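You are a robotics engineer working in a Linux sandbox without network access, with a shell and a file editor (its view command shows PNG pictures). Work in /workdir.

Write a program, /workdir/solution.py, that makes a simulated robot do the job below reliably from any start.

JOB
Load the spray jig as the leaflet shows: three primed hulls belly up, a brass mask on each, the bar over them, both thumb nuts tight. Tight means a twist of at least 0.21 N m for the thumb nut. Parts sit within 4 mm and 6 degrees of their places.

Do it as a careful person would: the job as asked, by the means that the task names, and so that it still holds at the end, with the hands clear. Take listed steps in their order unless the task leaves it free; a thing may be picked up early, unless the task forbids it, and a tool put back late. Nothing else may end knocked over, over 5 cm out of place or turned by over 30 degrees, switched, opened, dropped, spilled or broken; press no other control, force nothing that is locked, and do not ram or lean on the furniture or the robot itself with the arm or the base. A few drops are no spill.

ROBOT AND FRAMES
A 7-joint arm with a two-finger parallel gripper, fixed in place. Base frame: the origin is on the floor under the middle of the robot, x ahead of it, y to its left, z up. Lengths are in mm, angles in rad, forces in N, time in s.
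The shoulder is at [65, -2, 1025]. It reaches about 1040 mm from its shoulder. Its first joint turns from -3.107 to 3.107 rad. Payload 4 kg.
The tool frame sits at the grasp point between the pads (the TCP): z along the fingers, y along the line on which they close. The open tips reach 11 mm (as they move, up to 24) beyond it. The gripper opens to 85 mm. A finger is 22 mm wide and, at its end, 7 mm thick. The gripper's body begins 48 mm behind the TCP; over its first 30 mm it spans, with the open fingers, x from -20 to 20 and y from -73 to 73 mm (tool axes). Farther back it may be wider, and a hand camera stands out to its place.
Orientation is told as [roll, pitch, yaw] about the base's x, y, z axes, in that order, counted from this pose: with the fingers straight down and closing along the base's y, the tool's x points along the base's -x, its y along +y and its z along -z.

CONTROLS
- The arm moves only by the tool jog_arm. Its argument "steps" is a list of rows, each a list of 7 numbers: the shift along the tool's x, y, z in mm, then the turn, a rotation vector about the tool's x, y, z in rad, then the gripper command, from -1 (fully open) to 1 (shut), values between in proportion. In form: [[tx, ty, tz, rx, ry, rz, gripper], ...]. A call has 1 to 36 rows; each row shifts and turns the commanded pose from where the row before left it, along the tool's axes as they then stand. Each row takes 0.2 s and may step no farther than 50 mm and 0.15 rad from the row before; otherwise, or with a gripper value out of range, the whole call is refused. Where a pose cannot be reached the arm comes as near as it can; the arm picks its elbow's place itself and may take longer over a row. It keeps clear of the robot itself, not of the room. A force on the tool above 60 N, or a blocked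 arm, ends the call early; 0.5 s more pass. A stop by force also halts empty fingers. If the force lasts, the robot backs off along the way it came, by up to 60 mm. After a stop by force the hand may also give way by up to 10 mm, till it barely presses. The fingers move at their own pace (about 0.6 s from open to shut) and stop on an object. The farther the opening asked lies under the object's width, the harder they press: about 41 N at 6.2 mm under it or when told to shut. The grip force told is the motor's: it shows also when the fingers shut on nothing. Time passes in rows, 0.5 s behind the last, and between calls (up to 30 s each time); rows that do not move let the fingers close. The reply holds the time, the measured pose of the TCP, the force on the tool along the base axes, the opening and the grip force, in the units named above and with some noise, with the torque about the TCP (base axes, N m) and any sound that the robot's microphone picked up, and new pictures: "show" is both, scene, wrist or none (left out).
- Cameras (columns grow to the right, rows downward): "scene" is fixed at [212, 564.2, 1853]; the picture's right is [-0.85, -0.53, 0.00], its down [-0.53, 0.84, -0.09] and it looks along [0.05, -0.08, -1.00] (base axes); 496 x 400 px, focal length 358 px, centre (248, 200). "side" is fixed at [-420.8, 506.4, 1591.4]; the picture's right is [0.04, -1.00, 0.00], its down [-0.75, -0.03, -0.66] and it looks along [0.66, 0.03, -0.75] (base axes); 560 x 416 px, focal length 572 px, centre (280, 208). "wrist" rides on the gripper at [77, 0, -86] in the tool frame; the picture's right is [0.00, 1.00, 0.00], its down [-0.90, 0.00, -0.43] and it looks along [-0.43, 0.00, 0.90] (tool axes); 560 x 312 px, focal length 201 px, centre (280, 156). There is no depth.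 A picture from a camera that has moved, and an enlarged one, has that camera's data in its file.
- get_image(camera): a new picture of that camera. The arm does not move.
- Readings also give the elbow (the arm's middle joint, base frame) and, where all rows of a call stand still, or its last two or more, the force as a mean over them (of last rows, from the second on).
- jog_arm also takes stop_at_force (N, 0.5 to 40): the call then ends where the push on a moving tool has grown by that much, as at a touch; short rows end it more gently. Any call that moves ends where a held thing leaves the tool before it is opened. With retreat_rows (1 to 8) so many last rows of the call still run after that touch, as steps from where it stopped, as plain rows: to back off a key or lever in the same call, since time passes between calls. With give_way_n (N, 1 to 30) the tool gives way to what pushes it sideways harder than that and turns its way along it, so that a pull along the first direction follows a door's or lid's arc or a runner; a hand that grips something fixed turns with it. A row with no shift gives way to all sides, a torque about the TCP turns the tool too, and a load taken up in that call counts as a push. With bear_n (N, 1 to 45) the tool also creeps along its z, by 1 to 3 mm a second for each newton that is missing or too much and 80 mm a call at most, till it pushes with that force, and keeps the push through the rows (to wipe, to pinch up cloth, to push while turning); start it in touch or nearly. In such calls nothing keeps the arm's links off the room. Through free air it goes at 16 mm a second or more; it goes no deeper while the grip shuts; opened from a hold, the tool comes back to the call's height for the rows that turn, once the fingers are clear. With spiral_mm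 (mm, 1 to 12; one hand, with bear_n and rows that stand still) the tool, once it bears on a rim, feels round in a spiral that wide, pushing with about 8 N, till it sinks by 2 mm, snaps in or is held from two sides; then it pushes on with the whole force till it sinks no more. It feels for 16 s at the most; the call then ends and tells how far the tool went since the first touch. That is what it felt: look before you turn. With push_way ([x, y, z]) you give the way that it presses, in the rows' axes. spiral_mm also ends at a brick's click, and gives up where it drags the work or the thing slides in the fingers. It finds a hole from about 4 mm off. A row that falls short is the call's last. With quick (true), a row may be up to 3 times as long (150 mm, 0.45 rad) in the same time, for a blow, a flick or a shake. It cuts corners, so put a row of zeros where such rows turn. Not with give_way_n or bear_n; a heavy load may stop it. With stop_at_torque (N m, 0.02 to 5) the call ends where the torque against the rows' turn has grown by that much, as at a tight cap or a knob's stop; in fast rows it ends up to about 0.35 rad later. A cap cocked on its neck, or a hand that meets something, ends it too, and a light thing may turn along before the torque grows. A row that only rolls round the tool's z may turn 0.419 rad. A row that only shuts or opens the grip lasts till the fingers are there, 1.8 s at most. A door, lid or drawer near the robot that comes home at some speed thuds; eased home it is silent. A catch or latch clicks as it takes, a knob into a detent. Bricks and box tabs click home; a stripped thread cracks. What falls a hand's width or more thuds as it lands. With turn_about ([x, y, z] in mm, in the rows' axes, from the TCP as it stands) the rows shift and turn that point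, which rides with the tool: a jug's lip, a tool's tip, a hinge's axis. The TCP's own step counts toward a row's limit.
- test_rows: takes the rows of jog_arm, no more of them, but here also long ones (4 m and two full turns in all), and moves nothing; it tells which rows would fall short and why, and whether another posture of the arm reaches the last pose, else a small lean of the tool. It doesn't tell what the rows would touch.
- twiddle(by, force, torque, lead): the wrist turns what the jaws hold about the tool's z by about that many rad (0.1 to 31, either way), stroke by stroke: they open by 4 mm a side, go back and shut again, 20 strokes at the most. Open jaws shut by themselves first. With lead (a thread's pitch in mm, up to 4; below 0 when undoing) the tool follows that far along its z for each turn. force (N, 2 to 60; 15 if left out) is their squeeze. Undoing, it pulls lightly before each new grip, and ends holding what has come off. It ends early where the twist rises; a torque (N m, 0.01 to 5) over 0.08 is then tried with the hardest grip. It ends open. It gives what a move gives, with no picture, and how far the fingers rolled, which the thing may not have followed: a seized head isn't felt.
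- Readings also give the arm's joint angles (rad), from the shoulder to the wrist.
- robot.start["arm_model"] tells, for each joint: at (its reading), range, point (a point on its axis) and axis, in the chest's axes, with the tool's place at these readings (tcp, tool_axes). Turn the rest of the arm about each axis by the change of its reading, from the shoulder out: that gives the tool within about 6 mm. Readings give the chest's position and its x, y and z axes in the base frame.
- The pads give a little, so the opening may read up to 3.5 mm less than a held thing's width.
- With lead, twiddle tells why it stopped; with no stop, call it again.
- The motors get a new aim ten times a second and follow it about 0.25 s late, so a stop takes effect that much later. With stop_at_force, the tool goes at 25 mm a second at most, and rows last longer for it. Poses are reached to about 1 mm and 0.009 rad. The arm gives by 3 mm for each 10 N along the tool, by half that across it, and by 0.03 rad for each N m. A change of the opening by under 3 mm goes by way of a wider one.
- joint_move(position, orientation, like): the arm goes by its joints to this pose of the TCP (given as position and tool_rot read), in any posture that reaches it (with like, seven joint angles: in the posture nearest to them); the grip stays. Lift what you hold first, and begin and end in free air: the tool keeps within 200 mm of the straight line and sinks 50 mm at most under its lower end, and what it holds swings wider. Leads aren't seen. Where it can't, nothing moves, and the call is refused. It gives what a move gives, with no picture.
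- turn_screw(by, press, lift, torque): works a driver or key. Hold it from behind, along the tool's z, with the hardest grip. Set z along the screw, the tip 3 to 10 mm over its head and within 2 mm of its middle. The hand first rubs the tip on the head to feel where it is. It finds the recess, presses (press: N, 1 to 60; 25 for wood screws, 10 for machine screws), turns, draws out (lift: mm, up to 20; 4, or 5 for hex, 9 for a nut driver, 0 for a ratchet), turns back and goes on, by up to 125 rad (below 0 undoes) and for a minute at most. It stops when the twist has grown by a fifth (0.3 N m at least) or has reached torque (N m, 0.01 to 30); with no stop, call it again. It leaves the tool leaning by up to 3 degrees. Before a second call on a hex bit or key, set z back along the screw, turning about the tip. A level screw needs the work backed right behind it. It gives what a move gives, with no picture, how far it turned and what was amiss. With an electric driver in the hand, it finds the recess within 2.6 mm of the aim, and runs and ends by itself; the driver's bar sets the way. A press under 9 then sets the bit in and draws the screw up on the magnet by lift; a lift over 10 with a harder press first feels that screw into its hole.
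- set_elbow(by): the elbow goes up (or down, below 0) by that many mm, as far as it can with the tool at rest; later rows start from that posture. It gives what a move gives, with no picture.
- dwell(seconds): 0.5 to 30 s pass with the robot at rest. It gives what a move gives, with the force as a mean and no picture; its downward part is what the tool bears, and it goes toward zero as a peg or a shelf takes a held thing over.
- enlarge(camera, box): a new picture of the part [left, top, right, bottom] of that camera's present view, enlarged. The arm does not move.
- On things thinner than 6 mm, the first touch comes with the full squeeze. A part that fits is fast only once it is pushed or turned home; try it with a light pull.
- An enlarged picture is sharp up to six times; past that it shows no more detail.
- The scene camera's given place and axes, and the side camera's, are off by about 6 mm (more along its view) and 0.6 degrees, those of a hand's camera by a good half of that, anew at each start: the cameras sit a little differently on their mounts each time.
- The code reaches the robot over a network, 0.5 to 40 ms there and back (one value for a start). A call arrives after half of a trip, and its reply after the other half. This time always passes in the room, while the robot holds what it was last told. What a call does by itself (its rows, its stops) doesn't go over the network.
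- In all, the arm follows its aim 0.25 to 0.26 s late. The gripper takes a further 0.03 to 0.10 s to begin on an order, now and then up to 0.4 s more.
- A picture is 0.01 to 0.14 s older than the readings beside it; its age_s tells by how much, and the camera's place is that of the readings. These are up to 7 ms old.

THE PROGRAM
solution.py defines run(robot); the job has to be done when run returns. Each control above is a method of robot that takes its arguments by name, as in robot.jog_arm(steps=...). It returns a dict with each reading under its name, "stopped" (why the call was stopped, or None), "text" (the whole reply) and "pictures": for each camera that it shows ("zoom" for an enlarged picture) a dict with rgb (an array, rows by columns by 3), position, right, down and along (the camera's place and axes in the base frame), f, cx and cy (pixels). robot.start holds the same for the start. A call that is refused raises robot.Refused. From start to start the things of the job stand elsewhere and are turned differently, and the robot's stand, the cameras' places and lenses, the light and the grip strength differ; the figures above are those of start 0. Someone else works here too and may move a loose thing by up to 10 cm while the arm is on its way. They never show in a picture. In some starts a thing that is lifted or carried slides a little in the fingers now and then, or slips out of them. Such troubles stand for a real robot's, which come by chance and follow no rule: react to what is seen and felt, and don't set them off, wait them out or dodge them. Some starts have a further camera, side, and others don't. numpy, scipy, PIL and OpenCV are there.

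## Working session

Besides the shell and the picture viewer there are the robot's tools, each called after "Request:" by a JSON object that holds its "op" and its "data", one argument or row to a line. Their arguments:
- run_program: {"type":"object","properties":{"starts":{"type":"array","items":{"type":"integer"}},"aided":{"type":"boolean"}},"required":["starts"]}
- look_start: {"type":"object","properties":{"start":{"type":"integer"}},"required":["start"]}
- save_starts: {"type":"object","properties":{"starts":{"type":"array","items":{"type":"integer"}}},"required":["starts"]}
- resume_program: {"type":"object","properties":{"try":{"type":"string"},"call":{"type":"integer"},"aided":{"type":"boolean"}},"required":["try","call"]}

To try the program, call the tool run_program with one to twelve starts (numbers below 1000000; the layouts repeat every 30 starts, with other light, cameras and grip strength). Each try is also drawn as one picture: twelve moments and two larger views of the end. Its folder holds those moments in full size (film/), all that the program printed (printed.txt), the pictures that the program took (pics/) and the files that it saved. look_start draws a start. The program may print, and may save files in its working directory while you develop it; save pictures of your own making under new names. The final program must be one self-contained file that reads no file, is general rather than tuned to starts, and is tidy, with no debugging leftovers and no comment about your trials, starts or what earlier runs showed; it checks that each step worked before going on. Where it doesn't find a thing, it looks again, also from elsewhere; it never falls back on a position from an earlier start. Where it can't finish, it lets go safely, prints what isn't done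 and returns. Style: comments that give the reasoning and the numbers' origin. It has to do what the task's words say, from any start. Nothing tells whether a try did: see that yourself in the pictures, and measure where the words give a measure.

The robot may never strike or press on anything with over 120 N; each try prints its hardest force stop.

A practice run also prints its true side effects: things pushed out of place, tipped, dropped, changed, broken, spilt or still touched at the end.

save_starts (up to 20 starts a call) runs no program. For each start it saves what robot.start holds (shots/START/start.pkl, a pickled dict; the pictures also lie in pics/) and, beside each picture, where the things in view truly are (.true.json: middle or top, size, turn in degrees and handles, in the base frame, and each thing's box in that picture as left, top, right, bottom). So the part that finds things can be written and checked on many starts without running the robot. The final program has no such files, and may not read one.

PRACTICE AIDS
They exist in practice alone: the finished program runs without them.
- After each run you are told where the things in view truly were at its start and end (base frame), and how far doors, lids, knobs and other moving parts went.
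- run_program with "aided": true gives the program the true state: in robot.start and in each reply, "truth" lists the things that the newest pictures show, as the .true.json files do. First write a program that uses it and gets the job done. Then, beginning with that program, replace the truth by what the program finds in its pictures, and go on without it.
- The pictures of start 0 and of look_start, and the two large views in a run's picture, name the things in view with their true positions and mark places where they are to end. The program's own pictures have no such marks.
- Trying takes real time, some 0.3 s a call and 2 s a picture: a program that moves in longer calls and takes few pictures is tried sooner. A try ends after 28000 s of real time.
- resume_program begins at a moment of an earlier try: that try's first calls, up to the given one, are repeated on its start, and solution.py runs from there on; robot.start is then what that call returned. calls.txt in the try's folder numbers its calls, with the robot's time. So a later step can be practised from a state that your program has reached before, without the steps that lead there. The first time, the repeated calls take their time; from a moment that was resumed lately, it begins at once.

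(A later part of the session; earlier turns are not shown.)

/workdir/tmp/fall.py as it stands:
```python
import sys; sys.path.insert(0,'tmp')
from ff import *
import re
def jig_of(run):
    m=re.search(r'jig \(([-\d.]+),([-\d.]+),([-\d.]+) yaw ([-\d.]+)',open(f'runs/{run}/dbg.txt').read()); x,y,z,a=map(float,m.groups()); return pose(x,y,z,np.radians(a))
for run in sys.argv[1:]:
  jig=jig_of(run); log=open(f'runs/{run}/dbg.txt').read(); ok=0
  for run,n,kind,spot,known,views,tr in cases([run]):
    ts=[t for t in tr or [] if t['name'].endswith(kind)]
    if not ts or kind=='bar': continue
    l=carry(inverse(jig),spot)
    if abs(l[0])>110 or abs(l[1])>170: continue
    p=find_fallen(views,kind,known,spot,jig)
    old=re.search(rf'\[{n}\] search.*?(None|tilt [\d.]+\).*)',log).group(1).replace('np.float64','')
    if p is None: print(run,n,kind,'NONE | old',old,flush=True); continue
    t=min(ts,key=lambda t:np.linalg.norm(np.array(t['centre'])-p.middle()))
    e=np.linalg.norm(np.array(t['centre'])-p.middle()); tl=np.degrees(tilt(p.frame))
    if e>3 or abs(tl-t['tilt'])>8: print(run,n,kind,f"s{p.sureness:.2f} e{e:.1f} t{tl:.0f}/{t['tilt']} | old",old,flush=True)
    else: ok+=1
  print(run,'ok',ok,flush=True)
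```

View /workdir/tmp/a.png

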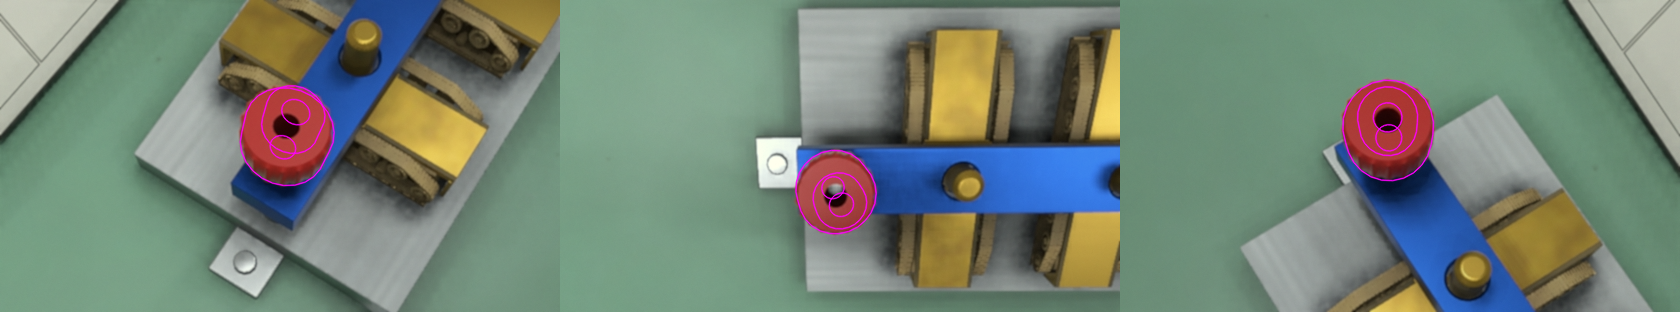

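```bash
cd /workdir && ls dev tmp runs | head -120 && wc -l dev/*.py && cat tmp/g7.py
```

```text
dev:
a_geom.py
b_vision.py
base0.py
build.sh
c_arm.py
d_plan.py
e_job.py
final.py
fit0.py
lib.py
truth.py
y_bar.py
y_block.py
y_drag.py
y_drop.py
y_flip.py
y_many.py
z_dev.py

runs:
003_start0
004_start0
005_start0
006_start0
007_start0
008_start1
008_start13
008_start2
008_start21
008_start7
008_start9
009_start16
010_start16
011_start16
012_start1
012_start14
012_start2
012_start3
013_start2
014_start2
015_start2
016_start2
017_start1
017_start14
017_start15
017_start3
017_start4
017_start5
018_start1
019_start1
020_start1
020_start15
020_start3
020_start6
020_start7
020_start8
021_start10
021_start11
021_start12
021_start13
021_start17
021_start18
021_start19
021_start9
022_start11
022_start12
022_start13
022_start17
022_start18
022_start19
022_start20
022_start22
022_start23
022_start24
022_start25
022_start26
023_start19
023_start2
023_start25
023_start27
023_start28
023_start29
024_start17
025_start17
025_start47
025_start77
026_start17
027_start19
028_start1
028_start14
028_start15
028_start19
028_start23
028_start27
028_start4
028_start7
029_start10
029_start13
029_start16
029_start17
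029_start20
029_start25
030_start16
030_start17
030_start20
030_start9
031_start13
031_start17
031_start20
031_start26
031_start6
032_start30
032_start32
032_start33
032_start35
032_start36
032_start38
032_start39
032_start41
   227 dev/a_geom.py
   484 dev/b_vision.py
    41 dev/base0.py
   144 dev/c_arm.py
   273 dev/d_plan.py
   570 dev/e_job.py
    25 dev/final.py
    89 dev/fit0.py
    36 dev/lib.py
     6 dev/truth.py
    23 dev/y_bar.py
    16 dev/y_block.py
    14 dev/y_drag.py
    24 dev/y_drop.py
    30 dev/y_flip.py
    24 dev/y_many.py
    38 dev/z_dev.py
  2064 total
import sys; sys.path.insert(0,'tmp'); sys.argv=sys.argv[:1]
from fall import *
jig=jig_of('036_start334')
for run,n,kind,spot,known,views,tr in cases(['036_start334']):
    if n!=1214: continue
    p=find_fallen(views,kind,known,spot,jig); print(pp(inverse(jig)@p.frame),p.sureness)
    t=min([t for t in tr if 'nut' in t['name']],key=lambda t:np.linalg.norm(np.array(t['centre'])-p.middle()))
    T=pose(*t['centre'])@pose(z=-9); f,ag=fit(views,NUT,T,ANY_WAY,(6,3,1.5,1)); print(pp(inverse(jig)@f),ag,sunk(carry(f,NUT.skin),jig).max())
    sheet([overlay(v,[(NUT,p.frame)],1,False) for v in views],3)
```

```bash
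cd /workdir && grep -n "def \|^class " dev/b_vision.py && sed -n '/^def find_fallen/,/^def [a-z_]*(/p' dev/b_vision.py
```

```text
17:class Camera:
20:    def __init__(self):
24:    def balance(self, rgb):
33:class View:
36:    def __init__(self, picture, camera, hand=None):
52:    def hide(self, solids):
56:    def frame(self, mount=None):
59:    def project(self, points, mount=None):
63:    def scale(self, point):
67:    def cover(self, solids):
75:    def sample(self, image, pixels, outside=0.0):
79:    def colour(self, name):
84:    def tone(self, name):
100:def trace(view, corners, frame, spacing):
117:def visible_edges(view, shape, frame):
146:def find_edges(view, pixels, normals, tone, sign, reach):
167:def fit(views, shape, frame, free=ON_A_LEVEL, reaches=(8, 4, 2, 1, 1), calibrate=False):
180:    def moved(x):
184:    def mount(x):
202:        def misses(x):
216:class Plan:
219:    def __init__(self, frame, half_x, half_y, cell):
224:    def draw(self, view, image, height=0.0):
227:    def read(self, image, points):
232:    def mean_over(self, image, yaw, boxes, without=()):
244:    def peaks(self, scores, yaws, least, width, length):
259:def spot_jig(view, bench_z):
286:def spot_leaflet(view, jig):
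293:    def whiteness(inset):
303:def spot_part(view, kind, plan):
316:def colour_share(view, kind, frame, shown=0.55):
324:def likeness(view, kind, frame, agreement, shown=0.55):
329:def is_gone(view, part):
334:class Part:
337:    def __init__(self, kind, frame, sureness=1.0):
341:    def skin(self):
344:    def solids(self):
347:    def middle(self):
350:    def is_level(self):
353:    def is_tipped(self):
356:    def overlaps(self, other):
369:def find_parts(view, plan):
383:def stray_colour(view, kind, known):
385:    def covered(kinds):
396:def spot_stray(view, kind, known, plan, near):
406:def sunk(points, jig):
413:def find_fallen(views, kind, known, spot, jig):
425:    def filled(turns, places):
443:    def fitted(turn, place):
472:def nose_evidence(view, frame):
474:    def darkness(frame):
def find_fallen(views, kind, known, spot, jig):
    """A part that lies near a spot on the bench in any attitude and at any height, or None.

    Many random poses climb toward those that the colour fills in all the views;
    the best of them that differ are then fitted to the edges.
    """
    shape, random, count = FALLEN_SHAPES[kind], np.random.default_rng(0), 400
    points = random.permutation(shape.skin)[:80] - shape.middle
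    core = np.abs(points[:, 0]) < 70  # only the bar's ends can hang down past the bench's edge
    maps = [cv2.GaussianBlur(np.where(view.clear, stray_colour(view, kind, known), 0.5), (0, 0), view.scale(spot))
            for view in views]

    def filled(turns, places):
        cloud = np.einsum("nij,pj->npi", turns, points) + places[:, None]
        return np.mean([view.sample(image, view.project(cloud), 0.3) for view, image in zip(views, maps)],
                       axis=(0, 2)) - 0.05 * sunk(cloud[:, core], jig).max(axis=1)

    tips = np.resize([0.4, np.pi], count) * random.random(count)  # half begin nearly upright
    yaws = random.uniform(-np.pi, np.pi, (2, count))
    turns = Rotation.from_euler("zxz", np.c_[yaws[0], tips, yaws[1]]).as_matrix()
    places = spot + random.normal([0, 0, 30], 15, (count, 3))
    scores = filled(turns, places)
    levers = np.sqrt(shape.size @ shape.size - shape.size ** 2) / 2  # from each axis to the corners
    for step in np.geomspace(5, 0.35, 150):
        nudges = Rotation.from_rotvec(random.normal(0, step, (count, 3)) / levers)
        trial = turns @ nudges.as_matrix(), places + random.normal(0, step, (count, 3))
        trial_scores = filled(*trial)
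        better = trial_scores > scores
        turns[better], places[better], scores[better] = trial[0][better], trial[1][better], trial_scores[better]

    def fitted(turn, place):
        frame = pose(*(place - turn @ shape.middle))
        frame[:3, :3] = turn
        frame, agreement = fit(views, shape, frame, ANY_WAY, (6, 3, 1.5, 1))
        part = Part(kind, frame, np.mean([likeness(view, kind, frame, agreement, 0.25) for view in views]))
        # It can't lie inside what bears it, nor be a part that is already known.
        if sunk(part.skin()[np.abs(shape.skin[:, 0]) < 70], jig).max() > 3.5 or any(
                other.shape.tone == part.shape.tone and np.linalg.norm(part.middle() - other.middle()) < 8
                for other in known):
            part.sureness = 0.0
        return part

    tried = []
    for k in np.argsort(-scores):
        if len(tried) < 24 and all(np.linalg.norm(places[k] - places[j]) > 5 or turns[k, :, 2] @ turns[j, :, 2] < 0.95
                                   for j in tried):
            tried.append(k)
    found = sorted((fitted(turns[k], places[k]) for k in tried), key=lambda part: -part.sureness)
    # Colour alone hardly tells top from bottom, so the best are also tried rolled about their length.
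    rolls = Rotation.from_rotvec(np.outer([0.5, 1, 1.5], [np.pi, 0, 0])).as_matrix()
    found += [fitted(part.frame[:3, :3] @ roll, part.middle()) for part in found[:3] for roll in rolls]
    best = max(found, key=lambda part: part.sureness)
    if kind == "bar":  # nor does it tell where a bar ends that reaches out of the pictures
        turn = best.frame[:3, :3] * ([1, 1, 1] if best.frame[2, 2] > 0 else [1, -1, -1])  # its two faces are alike
        best = max((fitted(turn, best.middle() + slide * turn[:, 0]) for slide in range(-70, 71, 10)),
                   key=lambda part: part.sureness)
    return best if best.sureness > 0.5 else None


def nose_evidence(view, frame):
```

```bash
cd /workdir && cat dev/a_geom.py
```

```text
"""Load the spray jig: three hulls, three masks, the clamp bar, two thumb nuts.

The fixed cameras only say roughly where the jig is. Everything exact comes from
the wrist camera, which is first calibrated on the jig: outlines of simple solid
models are fitted to the edges in its pictures. Each part is measured where it
lies, again in the fingers just above its seat, and once more after release.

Units: mm, rad, N. A pose is a 4 x 4 matrix in the base frame. The jig's frame
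lies on the bench under the middle of its plate, x toward the leaflet.
"""
import itertools
from collections import Counter
from contextlib import suppress

import cv2
import numpy as np
from scipy.ndimage import gaussian_filter1d, map_coordinates
from scipy.optimize import least_squares
from scipy.spatial import ConvexHull, cKDTree
from scipy.spatial.transform import Rotation


class Trouble(Exception):
    """A step did not work and may be tried again; the text says what was seen or felt."""


class Stuck(Exception):
    """The job cannot go on."""


# ---------------------------------------------------------------- poses

def pose(x=0.0, y=0.0, z=0.0, yaw=0.0):
    c, s = np.cos(yaw), np.sin(yaw)
    return np.array([[c, -s, 0, x], [s, c, 0, y], [0, 0, 1, z], [0, 0, 0, 1.0]])


def motion(change):
    """The pose of a shift (first three numbers) and a rotation vector."""
    out = pose(*change[:3])
    out[:3, :3] = Rotation.from_rotvec(change[3:6]).as_matrix()
    return out


def change_between(a, b):
    """Shift and rotation vector that lead from pose a to pose b, in a's axes."""
    step = inverse(a) @ b
    return np.r_[step[:3, 3], Rotation.from_matrix(step[:3, :3]).as_rotvec()]


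def inverse(frame):
    return np.linalg.inv(frame)


def carry(frame, points):
    return np.asarray(points, float) @ frame[:3, :3].T + frame[:3, 3]


def raised(frame, height):
    return pose(z=height) @ frame


def heading(frame):
    return np.arctan2(frame[1, 0], frame[0, 0])


def tilt(frame):
    return np.arccos(np.clip(frame[2, 2], -1, 1))


def apart(a, b):
    """Level distance between two poses."""
    return np.linalg.norm(a[:2, 3] - b[:2, 3])


def wrap(angle, period=2 * np.pi):
    return (angle + period / 2) % period - period / 2


def unit(angle):
    return np.array([np.cos(angle), np.sin(angle), 0.0])


FINGERS_DOWN = np.diag([1.0, -1.0, -1.0, 1.0])


def hand_pose(point, yaw, lean=0.0, bank=0.0):
    """Fingers down, camera on the side `yaw`.

    A lean points the fingers toward that side; a bank tips the line on which they close.
    """
    out = pose(*point, yaw) @ FINGERS_DOWN
    out[:3, :3] = out[:3, :3] @ Rotation.from_euler("XY", [bank, lean]).as_matrix()
    return out


# ---------------------------------------------------------------- models
# All sizes were measured with the wrist camera, by fitting these same outlines
# to enlarged pictures from several sides; the jig's heights also by touch.

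def box(x0, x1, y0, y1, z0, z1):
    return np.array(list(itertools.product((x0, x1), (y0, y1), (z0, z1))), float)


def ring(x, y, radius, z):
    angles = np.linspace(0, 2 * np.pi, 24, endpoint=False)
    return np.c_[x + radius * np.cos(angles), y + radius * np.sin(angles), np.full(24, z)]


def post(x, y, radius, z0, z1, chamfer=0.0):
    return np.r_[ring(x, y, radius, z0), ring(x, y, radius, z1 - chamfer),
                 ring(x, y, radius - chamfer, z1)]


def prism(profile, half_width):
    return np.array([(x, y, z) for x, z in profile for y in (-half_width, half_width)], float)


class Shape:
    """A thing as convex solids, and the edges by which it is measured.

    `tone` names the picture measure that falls across the solids' outline; only
    the outline above `lowest` is used, as shadows blur the foot of some things.
    `marks` are level outlines (corners, tone, +1 if the tone is higher inside); those
    at height 0 are on the underside. `lit` names the tone by which a box's uppermost
    long face stands out, whichever face that is.
    """

    def __init__(self, solids, tone=None, lowest=-1.0, marks=(), lit=None):
        self.solids, self.tone, self.lowest, self.marks, self.lit = solids, tone, lowest, marks, lit
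        self.corners = np.concatenate(solids)
        self.size = np.ptp(self.corners, axis=0)
        self.middle = self.corners.min(axis=0) + self.size / 2
        self.skin = np.concatenate([self._skin(solid) for solid in solids])

    def _skin(self, solid):
        """Points that cover a solid's faces, closely enough to judge clearance."""
        spacing = max(3.0, self.size.max() / 60)
        points = []
        for a, b, c in solid[ConvexHull(solid).simplices]:
            u, v = np.meshgrid(*(np.linspace(0, 1, int(np.linalg.norm(e - a) / spacing) + 2)
                                 for e in (b, c)))
            keep = u + v <= 1.001
            points.append(a + np.outer(u[keep], b - a) + np.outer(v[keep], c - a))
        points = np.concatenate(points)
        return points[np.unique(np.round(points / spacing * 1.5), axis=0, return_index=True)[1]]


PLATE_TOP, PAD_TOP, POST_TOP, STUD_TOP = 12.0, 17.0, 33.0, 53.4
PAD_YS, STUD_YS = (-66.0, 0.0, 66.0), (-116.0, 116.0)
PADS = Shape([box(-43.7, 43.7, y - 13.1, y + 13.1, PLATE_TOP, PAD_TOP) for y in PAD_YS])
JIG = Shape(
    [box(-62.2, 62.2, -131.2, 131.2, 0, PLATE_TOP), box(-12, 12, -155, 155, 0, 4)]
    + [post(0, y, 9, PLATE_TOP, POST_TOP) for y in STUD_YS]
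    + [post(0, y, 4, POST_TOP, STUD_TOP, 1) for y in STUD_YS],
    tone="not green", lowest=PLATE_TOP - 0.1,
    # A pad's white face ends at the foot of its chamfer.
    marks=[(box(-43.1, 43.1, y - 12.5, y + 12.5, 16.4, 16.4), "light", 1) for y in PAD_YS])

# The hull lies belly up, its nose toward +x. The two screw holes in its belly
# tell the nose from the tail; the rim of its hollow shows when it lies belly down.
BELLY = 14.0
HULL_HOLES = np.array([[25.4, 0, BELLY], [-43.7, 0, BELLY]])
HULL = Shape([prism([(-49, 0), (48.7, 0), (47.2, 9.8), (32, 18.1), (-34, 18.1), (-47.8, 12.1)], 20.3)],
             tone="warm", marks=[(box(-46.6, 46.2, -13.2, 13.2, 0, 0), "light", -1)])

MASK = Shape([box(-53.4, 53.4, -13.4, 13.4, 13, 14.7), box(-53.4, -51.6, -13.4, 13.4, 0, 14.7),
              box(51.6, 53.4, -13.4, 13.4, 0, 14.7), box(-13, 13, -13.3, 13.3, 14.7, 20),
              post(0, 0, 5.8, 20, 43.3, 2)], tone="warm")

# The bar's sides are nearly black, so it is best measured by its top face alone. After
# a fall it may stand on an edge, and its whole outline is needed to tell.
BAR_HOLES = [(x, 7.0) for x in PAD_YS] + [(x, 4.55) for x in STUD_YS]
BAR = Shape([box(-131, 131, -13, 13, 0, 10)],
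            marks=[(box(-131, 131, -13, 13, 10, 10), "blue", 1)]
            + [(ring(x, 0, radius, 10), "blue", -1) for x, radius in BAR_HOLES])
FALLEN_BAR = Shape(BAR.solids, tone="cold", lit="blue",
                   marks=[(ring(x, 0, radius, z), "blue", -1) for x, radius in BAR_HOLES for z in (0, 10)])

NUT = Shape([post(0, 0, 8.8, 0, 7.5), post(0, 0, 13.9, 7.5, 18, 0.5)], tone="red",
            marks=[(ring(0, 0, 4.2, z), "light", -1) for z in (0, 18)])

# The leaflet's frame lies at the middle of its foot; it leans away from the jig.
LEAFLET = Shape([prism([(0, 0), (0, 6), (170, 268), (193, 0)], 210)])
WALL = Shape([box(210, 215, -500, 500, 0, 400)])  # in the leaflet's frame, just behind it
# In the jig's frame: fences that keep a low wrist off what stands at the next stations.
NEIGHBOURS = Shape([box(-150, 330, y - 2, y + 2, 0, 100) for y in (-510, 510)])

SHAPES = {"hull": HULL, "mask": MASK, "bar": BAR, "nut": NUT}
FALLEN_SHAPES = dict(SHAPES, bar=FALLEN_BAR)


def tip_reach(opening):
    """How far the fingertips stand beyond the TCP.

    They swing on 57 mm links, which gives the stated 11 mm open and 24 mm shut.
    """
    return np.sqrt(57.15 ** 2 - (opening / 2 - 5.4) ** 2) - 32.5


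def hand_solids(opening):
    """What the hand hides from its camera, in the tool frame, a little too large."""
    tip, half = tip_reach(opening), opening / 2
    solids = [box(-22, 22, -50, 50, -70, -48)]
    for side in (-1, 1):
        finger = np.r_[box(-12, 12, half - 0.7, half + 8.5, tip + 1, tip + 1),
                       box(-12, 12, half - 0.7, half + 15, tip - 38, tip - 38)]
        links = np.r_[box(-18, 18, half, half + 26, tip - 35, tip - 50),
                      box(-20, 20, 5, 75, -60, -60)]
        solids += [finger * [1, side, 1], links * [1, side, 1]]
    return solids


def hand_balls(opening):
    """The hand, its camera and the wrist as balls (x, y, z, radius) in the tool frame."""
    tip, half = tip_reach(opening), opening / 2
    balls = [(77, 0, -95, 30), (45, 0, -115, 28), (0, 0, -90, 42), (0, 0, -130, 45),
             (0, 0, -180, 52), (0, 0, -230, 56), (0, 0, -290, 70)]
    for side in (-1, 1):
        for x, back in itertools.product((-8, -2.7, 2.7, 8), (3, 9, 16, 23, 30)):
            balls.append((x, side * (half + 3.5 + back / 12), tip - back, 3.5 + back / 12))
        # The knuckles span 73 mm a side when open, and draw in as the fingers shut.
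        balls += [(0, side * (half + 11), tip - 46, 15), (0, side * (half / 2 + 30), -45, 20),
                  (0, side * (44 + half / 5), -70, 22), (45, side * 25, -170, 26)]
    return np.array(balls, float)
```

```bash
cd /workdir && sed -n 1,412p dev/b_vision.py; sed -n '470,$p' dev/b_vision.py
```

```text
# ---------------------------------------------------------------- pictures

BENCH_GREEN = np.array([0.77, 1.0, 0.85])  # the bench's red : green : blue in neutral light

# Hue (degrees) and saturation ranges after white balance. Typical values: bench
# 140 / 0.23, primer 40 / 0.4, brass 43 / 0.68, bar 218 / 0.75, nut 3 / 0.7. Brass
# that mirrors a lamp is as pale as primer, so only their shapes tell them apart.
# The next station's orange slides, at hue 24, fall between the classes.
COLOURS = {"bench": (100, 180, 0.10, 0.50), "hull": (30, 64, 0.26, 1.01),
           "mask": (30, 64, 0.26, 1.01), "bar": (205, 235, 0.42, 1.01),
           "nut": (-20, 14, 0.45, 1.01)}

# The least fall of a tone, per pixel, that counts as an edge; it is above the grain.
LEAST_EDGE = {"not green": 0.004, "warm": 0.007, "red": 0.015, "cold": 0.015, "blue": 4.0, "light": 3.0}


class Camera:
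    """A camera's departures from its given data: mount error and colour cast."""

    def __init__(self):
        self.mount = np.zeros(6)
        self.gains = np.ones(3, np.float32)

    def balance(self, rgb):
        """Set the white balance from the bench, the one large green thing in view."""
        hue, sat, value = cv2.split(cv2.cvtColor(rgb.astype(np.float32) / 255, cv2.COLOR_RGB2HSV))
        green = (hue > 90) & (hue < 180) & (sat > 0.13) & (sat < 0.4) & (value > 0.3) & (value < 0.97)
        if green.mean() > 0.03:
            seen = np.median(rgb[green], axis=0)
            self.gains = (BENCH_GREEN * seen[1] / seen).astype(np.float32)


class View:
    """One picture with its camera; `hand` is (tool pose, opening) for the wrist camera."""

    def __init__(self, picture, camera, hand=None):
        self.camera = camera
        self.rgb = picture["rgb"].astype(np.float32) * camera.gains
        self.given = pose(*picture["position"])
        axes = np.array([picture["right"], picture["down"], picture["along"]], float).T
        self.given[:3, :3] = Rotation.from_matrix(axes).as_matrix()
        self.f = picture["f"]
        # The given centre counts from the picture's corner, arrays from a pixel's middle.
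        self.centre = np.array([picture["cx"], picture["cy"]]) - 0.5
        self.hsv = cv2.cvtColor(cv2.GaussianBlur(self.rgb, (0, 0), 0.6) / 255, cv2.COLOR_RGB2HSV)
        self.tones = {}
        self.hand = hand
        self.clear = np.ones(self.rgb.shape[:2], bool)
        if hand is not None:
            self.clear = ~self.cover([carry(hand[0], s) for s in hand_solids(hand[1])])

    def hide(self, solids):
        """Leave out of all measuring the pixels that these solids fill."""
        self.clear &= ~self.cover(solids)

    def frame(self, mount=None):
        return self.given @ motion(self.camera.mount if mount is None else mount)

    def project(self, points, mount=None):
        local = carry(inverse(self.frame(mount)), points)
        return self.f * local[..., :2] / np.maximum(local[..., 2:], 1.0) + self.centre

    def scale(self, point):
        """Pixels per mm at a point."""
        return self.f / max(carry(inverse(self.frame()), point)[2], 1.0)

    def cover(self, solids):
        """The pixels that these solids (base frame) would fill."""
        image = np.zeros(self.rgb.shape[:2], np.uint8)
        for solid in solids:
            corners = np.clip(self.project(solid), -2e4, 2e4).astype(np.float32)
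            cv2.fillConvexPoly(image, np.round(cv2.convexHull(corners) * 4).astype(np.int32), 1, shift=2)
        return image > 0

    def sample(self, image, pixels, outside=0.0):
        return map_coordinates(image.astype(np.float32), [pixels[..., 1], pixels[..., 0]],
                               order=1, cval=outside)

    def colour(self, name):
        low, high, least, most = COLOURS[name]
        hue, sat, value = cv2.split(self.hsv)
        return ((hue - low) % 360 < high - low) & (sat > least) & (sat < most) & (value > 0.1)

    def tone(self, name):
        """A measure that tells a thing from its background.

        Ratios of colours are used where they will do, as shadows leave them alone.
        """
        if name not in self.tones:
            r, g, b = cv2.split(self.rgb)
            total = r + g + b + 20
            self.tones[name] = {"not green": ((r + b) / 2 - g) / total, "warm": (r - b) / total,
                                "red": (r - g) / total, "cold": (b - g) / total,
                                "blue": b - r, "light": total / 3}[name]
        return self.tones[name]


# ---------------------------------------------------------------- fitting outlines

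def trace(view, corners, frame, spacing):
    """Points along a convex solid's outline (its own axes) and outward normals (picture)."""
    pixels = view.project(carry(frame, corners))
    order = cv2.convexHull(pixels.astype(np.float32), returnPoints=False)[:, 0]
    order = np.r_[order, order[0]]
    sides = np.diff(pixels[order], axis=0)
    lengths = np.linalg.norm(sides, axis=1) + 1e-9
    ends = np.r_[0, np.cumsum(lengths)]
    along = np.arange(spacing / 2, ends[-1], max(spacing, ends[-1] / 1500))
    side = np.searchsorted(ends, along) - 1
    share = ((along - ends[side]) / lengths[side])[:, None]
    points = corners[order[side]] * (1 - share) + corners[order[side + 1]] * share
    normals = sides[side][:, ::-1] * [1, -1] / lengths[side, None]
    outward = np.sign(((pixels[order[side]] - pixels.mean(0)) * normals).sum(1))
    return points, normals * outward[:, None]


def visible_edges(view, shape, frame):
    """The shape's edges that this view should show: (points, normals, tone, sign)."""
    spacing = np.clip(1.5 * view.scale(frame[:3, 3]), 2.5, 7.0)
    solids = [carry(frame, solid) for solid in shape.solids]
    edges = []
    if shape.tone:
        for k, solid in enumerate(shape.solids):
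            points, normals = trace(view, solid, frame, spacing)
            beside = view.project(carry(frame, points)) + 1.5 * normals
            covered = view.sample(view.cover(solids[:k] + solids[k + 1:]), beside) > 0.2
            keep = ~covered & (points[:, 2] > shape.lowest)
            edges.append((points[keep], normals[keep], shape.tone, 1))
    eye = carry(inverse(frame), view.frame()[:3, 3])
    for corners, tone, sign in shape.marks:
        if (eye[2] > corners[0, 2]) == (corners[0, 2] > 0):
            edges.append((*trace(view, corners, frame, spacing), tone, sign))
    if shape.lit:
        axis = 1 + np.argmax(np.abs(frame[2, 1:3]))
        uppermost = (shape.corners - shape.middle)[:, axis] * frame[2, axis] > 0
        edges.append((*trace(view, shape.corners[uppermost], frame, spacing), shape.lit, 1))
    shown = []
    for points, normals, tone, sign in edges:
        pixels = view.project(carry(frame, points))
        keep = np.all([view.sample(view.clear, pixels + k * normals) > 0.99 for k in (-3, 0, 3)], axis=0)
        if keep.any():
            shown.append((points[keep], normals[keep], tone, sign))
    return shown


def find_edges(view, pixels, normals, tone, sign, reach):
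    """How far along each normal the tone falls most steeply, and whether it does."""
    offsets = np.arange(-reach - 2, reach + 2.01, 0.5)
    line = pixels[:, None] + normals[:, None] * offsets[:, None]
    across = (normals[:, ::-1] * [1, -1])[:, None]
    profile = np.mean([map_coordinates(view.tone(tone), (line + k * across).T[::-1], order=1,
                                       mode="nearest").T for k in (-1, 0, 1)], axis=0)
    fall = -2 * sign * gaussian_filter1d(profile, 1.6, axis=1, order=1)
    fall *= view.sample(view.clear, line) > 0.99
    peaks = (fall[:, 1:-1] >= fall[:, :-2]) & (fall[:, 1:-1] >= fall[:, 2:])
    nearness = np.exp(-0.5 * (offsets[1:-1] / (reach + 0.5)) ** 2)
    best = np.argmax(fall[:, 1:-1] * peaks * nearness, axis=1) + 1
    rows = np.arange(len(best))
    before, peak, after = fall[rows, best - 1], fall[rows, best], fall[rows, best + 1]
    between = np.clip((before - after) / np.minimum(before - 2 * peak + after, -1e-9), -1, 1)
    return offsets[best] + 0.25 * between, peaks[rows, best - 1] & (peak > LEAST_EDGE[tone])


ON_A_LEVEL, ANY_WAY = (0, 1, 5), (0, 1, 2, 3, 4, 5)


def fit(views, shape, frame, free=ON_A_LEVEL, reaches=(8, 4, 2, 1, 1), calibrate=False):
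    """Move a shape until its edges lie on the pictures' edges.

    `free` lists the shifts and turns allowed (base axes, or the columns of a 6 x n
    matrix), `reaches` how far (mm) each round looks for an edge. With `calibrate`
    the camera's mount is found too. Returns the pose and the share of its edges
    that were found within 0.7 mm, or one pixel if that is more.
    """
    ways = np.eye(6)[:, list(free)] if np.ndim(free) == 1 else free
    count, camera = ways.shape[1], views[0].camera
    units = np.array([1, 1, 1, 0.01, 0.01, 0.01])  # 0.01 rad moves an edge about as far as 1 mm
    agreement = 0.0

    def moved(x):
        centre = pose(*frame[:3, 3])
        return centre @ motion(ways @ x[:count] * units) @ inverse(centre) @ frame

    def mount(x):
        return camera.mount + (x[count:] * units if calibrate else 0)

    for reach in reaches:
        matches, expected = [], 0
        for view in views:
            scale = view.scale(frame[:3, 3])
            found = []
            for points, normals, tone, sign in visible_edges(view, shape, frame):
                pixels = view.project(carry(frame, points))
                offsets, good = find_edges(view, pixels, normals, tone, sign, max(2.0, reach * scale))
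                found.append(np.c_[points, normals, pixels + normals * offsets[:, None]][good])
                expected += len(points)
            if found:
                matches.append((view, np.concatenate(found), max(0.7 * scale, 1.0)))
        if sum(len(m[1]) for m in matches) < 12:
            return frame, 0.0

        def misses(x):
            each = [((view.project(carry(moved(x), m[:, :3]), mount(x)) - m[:, 5:]) * m[:, 3:5]).sum(1)
                    / slack for view, m, slack in matches]
            return np.concatenate(each + [0.05 * x])  # what the edges leave open stays put

        result = least_squares(misses, np.zeros(count + 6 * calibrate), loss="cauchy",
                               f_scale=0.5 * reach, max_nfev=8)
        frame, camera.mount = moved(result.x), mount(result.x)
        agreement = np.sum(np.abs(result.fun[:-len(result.x)]) < 1) / expected
    return frame, agreement


# ---------------------------------------------------------------- finding things roughly

class Plan:
    """A square grid on a level plane, to redraw pictures as seen from straight above."""

    def __init__(self, frame, half_x, half_y, cell):
        self.frame, self.cell = frame, cell
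        x, y = np.meshgrid(np.arange(-half_x, half_x, cell), np.arange(-half_y, half_y, cell))
        self.points = carry(frame, np.stack([x, y, 0 * x], axis=-1))

    def draw(self, view, image, height=0.0):
        return view.sample(image * view.clear, view.project(self.points + [0, 0, height]))

    def read(self, image, points):
        """A map's values under these points; 0 outside the grid."""
        cells = carry(inverse(pose(*self.points[0, 0], heading(self.frame))), points) / self.cell
        return map_coordinates(image.astype(np.float32), [cells[:, 1], cells[:, 0]], order=0)

    def mean_over(self, image, yaw, boxes, without=()):
        """At each cell, the image's mean over these (y, length, width) boxes, turned by yaw."""
        span = max(np.hypot(length / 2, abs(y) + width / 2) for y, length, width in boxes)
        steps = np.arange(-int(span / self.cell) - 1, int(span / self.cell) + 2) * self.cell
        x, y = np.meshgrid(steps, steps)
        u, v = x * np.cos(yaw) + y * np.sin(yaw), y * np.cos(yaw) - x * np.sin(yaw)
        kernel = np.zeros(x.shape, np.float32)
        for value, group in ((1, boxes), (0, without)):
            for middle, length, width in group:
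                kernel[(abs(u) <= length / 2) & (abs(v - middle) <= width / 2)] = value
        return cv2.filter2D(image, -1, kernel / kernel.sum(), borderType=cv2.BORDER_CONSTANT)

    def peaks(self, scores, yaws, least, width, length):
        """The best (score, pose) pairs of a stack of score maps, one map per yaw.

        No two lie within a footprint of this width and length of each other.
        """
        best, which, found = np.max(scores, axis=0), np.argmax(scores, axis=0), []
        while best.max() > least and len(found) < 10:
            cell = np.unravel_index(best.argmax(), best.shape)
            frame = pose(*self.points[cell], heading(self.frame) + yaws[which[cell]])
            found.append((best[cell], frame))
            local = np.abs(carry(inverse(frame), self.points))
            best[(local[..., 0] < 0.7 * length) & (local[..., 1] < 0.8 * width)] = -1
        return found


def spot_jig(view, bench_z):
    """(score, pose) of the likeliest grey plate with three white pads on green, or None."""
    plan = Plan(pose(400, 300, bench_z), 700, 800, 4.0)
    green = plan.draw(view, view.colour("bench"), PLATE_TOP)
    grey = plan.draw(view, (view.hsv[..., 1] < 0.2) & ~view.colour("bench"), PLATE_TOP)
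    light = plan.draw(view, np.log(view.tone("light")), PAD_TOP)
    yaws, scores = np.radians(np.arange(0, 180, 4)), []
    for yaw in yaws:
        plate = plan.mean_over(grey, yaw, [(0, 116, 254)])
        around = plan.mean_over(green, yaw, [(0, 164, 302)], [(0, 134, 272)])
        # A pad is about 0.35 lighter, in log units, than the sprayed plate around it.
        pad = (plan.mean_over(light, yaw, [(0, 80, 20)])
               - plan.mean_over(light, yaw, [(0, 104, 60)], [(0, 90, 30)]))
        pads = []
        for y in PAD_YS:
            dx, dy = np.array([-np.sin(yaw), np.cos(yaw)]) * y / plan.cell
            pads.append(cv2.warpAffine(pad, np.array([[1, 0, -dx], [0, 1, -dy]]), pad.shape[::-1]))
        scores.append(plate * around * np.clip(np.min(pads, axis=0) / 0.3, 0, 1.2))
    found = plan.peaks(scores, yaws, 0.3, 1e4, 1e4)
    if not found:
        return None
    score, frame = found[0]
    if frame[:2, 0] @ frame[:2, 3] < 0:  # the leaflet stands on the side away from the robot
        frame = frame @ pose(yaw=np.pi)
    return score, frame


def spot_leaflet(view, jig):
    """(score, pose) of the leaflet behind the jig: white just inside its border, and not outside."""
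    paper = (view.hsv[..., 1] < 0.15) & (view.hsv[..., 2] > 0.4) & ~view.colour("bench")
    slope = np.array([170, 0, 262]) / np.hypot(170, 262)
    frames = np.array([jig @ pose(x, y, 0, yaw) for x, y, yaw in itertools.product(
        range(65, 150, 3), range(-90, 91, 3), np.radians(np.arange(-8, 9)))])

    def whiteness(inset):
        foot = [inset * slope + [0, y, 6] for y in range(-200, 201, 20)]
        sides = [up * slope + [0, side * (210 - inset), 6] for up in range(6, 66, 5) for side in (-1, 1)]
        points = np.einsum("nij,pj->npi", frames[:, :3, :3], np.array(foot + sides)) + frames[:, None, :3, 3]
        return view.sample(paper, view.project(points)).mean(axis=1)

    scores = whiteness(4) - whiteness(-4)
    return scores.max(), frames[scores.argmax()]


def spot_part(view, kind, plan):
    """Rough poses of patches that have this part's colour and footprint, best first."""
    length, width, _ = SHAPES[kind].size
    patch = plan.draw(view, view.colour(kind), 12.0)  # the coloured faces are 10 to 18 mm up
    if patch.sum() * plan.cell ** 2 < 0.3 * length * width:
        return []
    yaws = [0.0] if kind == "nut" else np.radians(np.arange(0, 180, 3 if kind == "bar" else 7.5))
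    scores = [plan.mean_over(patch, yaw, [(0, length - 6, width - 6)])
              - 0.8 * plan.mean_over(patch, yaw, [(0, length + 22, width + 22)], [(0, length + 4, width + 4)])
              for yaw in yaws]
    return [frame for _, frame in plan.peaks(scores, yaws, 0.4, width, length)]


def colour_share(view, kind, frame, shown=0.55):
    """How much of a part's place in the picture has its colour; None if less than `shown` shows."""
    shape = SHAPES[kind]
    if view.sample(view.clear, view.project(carry(frame, shape.skin))).mean() < shown:
        return None
    return view.colour(kind)[view.cover([carry(frame, solid) for solid in shape.solids]) & view.clear].mean()


def likeness(view, kind, frame, agreement, shown=0.55):
    """0 to 1: how well edges and colour bear out a fitted part."""
    return agreement * min(1.0, (colour_share(view, kind, frame, shown) or 0.0) / 0.7)


def is_gone(view, part):
    share = colour_share(view, part.kind, part.frame)
    return share is not None and share < 0.45


class Part:
    """A part of the job; `sureness` is its likeness in the picture it was measured in."""

    def __init__(self, kind, frame, sureness=1.0):
        self.kind, self.frame, self.sureness = kind, frame, sureness
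        self.shape = SHAPES[kind]

    def skin(self):
        return carry(self.frame, self.shape.skin)

    def solids(self):
        return [carry(self.frame, solid) for solid in self.shape.solids]

    def middle(self):
        return carry(self.frame, self.shape.middle)

    def is_level(self):
        return tilt(self.frame) < 0.01

    def is_tipped(self):
        return tilt(self.frame) > 0.5

    def overlaps(self, other):
        """Whether the two claim the same ground: one holds the other's middle line."""
        for a, b in ((self, other), (other, self)):
            line = np.outer(np.linspace(-0.45, 0.45, 9), [a.shape.size[0], 0, 0])
            local = carry(inverse(b.frame) @ a.frame, line)
            if (np.abs(local[:, :2]) < b.shape.size[:2] / 2).all(axis=1).any():
                return True
        return False


LIKELY = 0.6  # a part in its true pose has a likeness over 0.7, a wrong guess under 0.55


def find_parts(view, plan):
    """The parts that this view shows standing on the plan's level, surest first."""
    guesses = []
    for kind, shape in SHAPES.items():
        for rough in spot_part(view, kind, plan):
            frame, agreement = fit([view], shape, rough, reaches=(10, 5, 3))
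            guesses.append(Part(kind, frame, likeness(view, kind, frame, agreement)))
    parts = []
    for guess in sorted(guesses, key=lambda part: -part.sureness):
        if guess.sureness > LIKELY and not any(guess.overlaps(part) for part in parts):
            parts.append(guess)
    return parts


def stray_colour(view, kind, known):
    """For each pixel, 0 to 1: how likely it shows this kind of part, and none of the known ones."""
    def covered(kinds):
        cover = view.cover([solid for part in known if part.kind in kinds for solid in part.solids()])
        return cv2.dilate(cover.astype(np.uint8), np.ones((5, 5), np.uint8)) > 0

    chance = view.colour(kind).astype(np.float32)
    if kind == "mask":  # in front of a hull, only brass's stronger colour tells
        chance *= np.where(covered(["hull"]), np.interp(view.hsv[..., 1], (0.45, 0.6), (0.3, 1)), 1)
    chance[covered([kind, "mask"] if kind == "hull" else [kind])] *= 0.3
    return chance


def spot_stray(view, kind, known, plan, near):
    """A list of at most one spot: where a patch of a part's colour lies that no known part explains."""
    patch = plan.draw(view, stray_colour(view, kind, known) > 0.9, 15.0)
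    patch = cv2.GaussianBlur(patch, (0, 0), SHAPES[kind].size[0] / 4 / plan.cell)
    # Of several patches the nearer is taken, as a part seldom gets far.
    score = patch / (1 + np.linalg.norm(plan.points - near, axis=-1) / 200)
    cell = np.unravel_index(score.argmax(), score.shape)
    return [plan.points[cell]] if patch[cell] > 0.08 else []


def sunk(points, jig):
    """How deep each point lies inside the bench or the jig's plate."""
    local = carry(inverse(jig), points)
    in_plate = (JIG.solids[0].max(axis=0) - np.abs(local)).min(axis=-1)
    return np.maximum(np.maximum(in_plate, -local[..., 2]), 0)




def nose_evidence(view, frame):
    """How much darker the belly is at the screw holes than it would be end for end."""
    def darkness(frame):
        total = 0.0
        for x, y, z in HULL_HOLES:
            hole, around = (view.sample(view.tone("light"), view.project(carry(frame, points)), np.nan)
                            for points in (np.r_[ring(x, y, 0.8, z), ring(x, y, 1.6, z)], ring(x, y, 4.0, z)))
            if not np.isnan(np.r_[hole, around]).any():
                total += 1 - np.percentile(hole, 30) / np.median(around)
        return total
    return darkness(frame) - darkness(frame @ pose(yaw=np.pi))
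```

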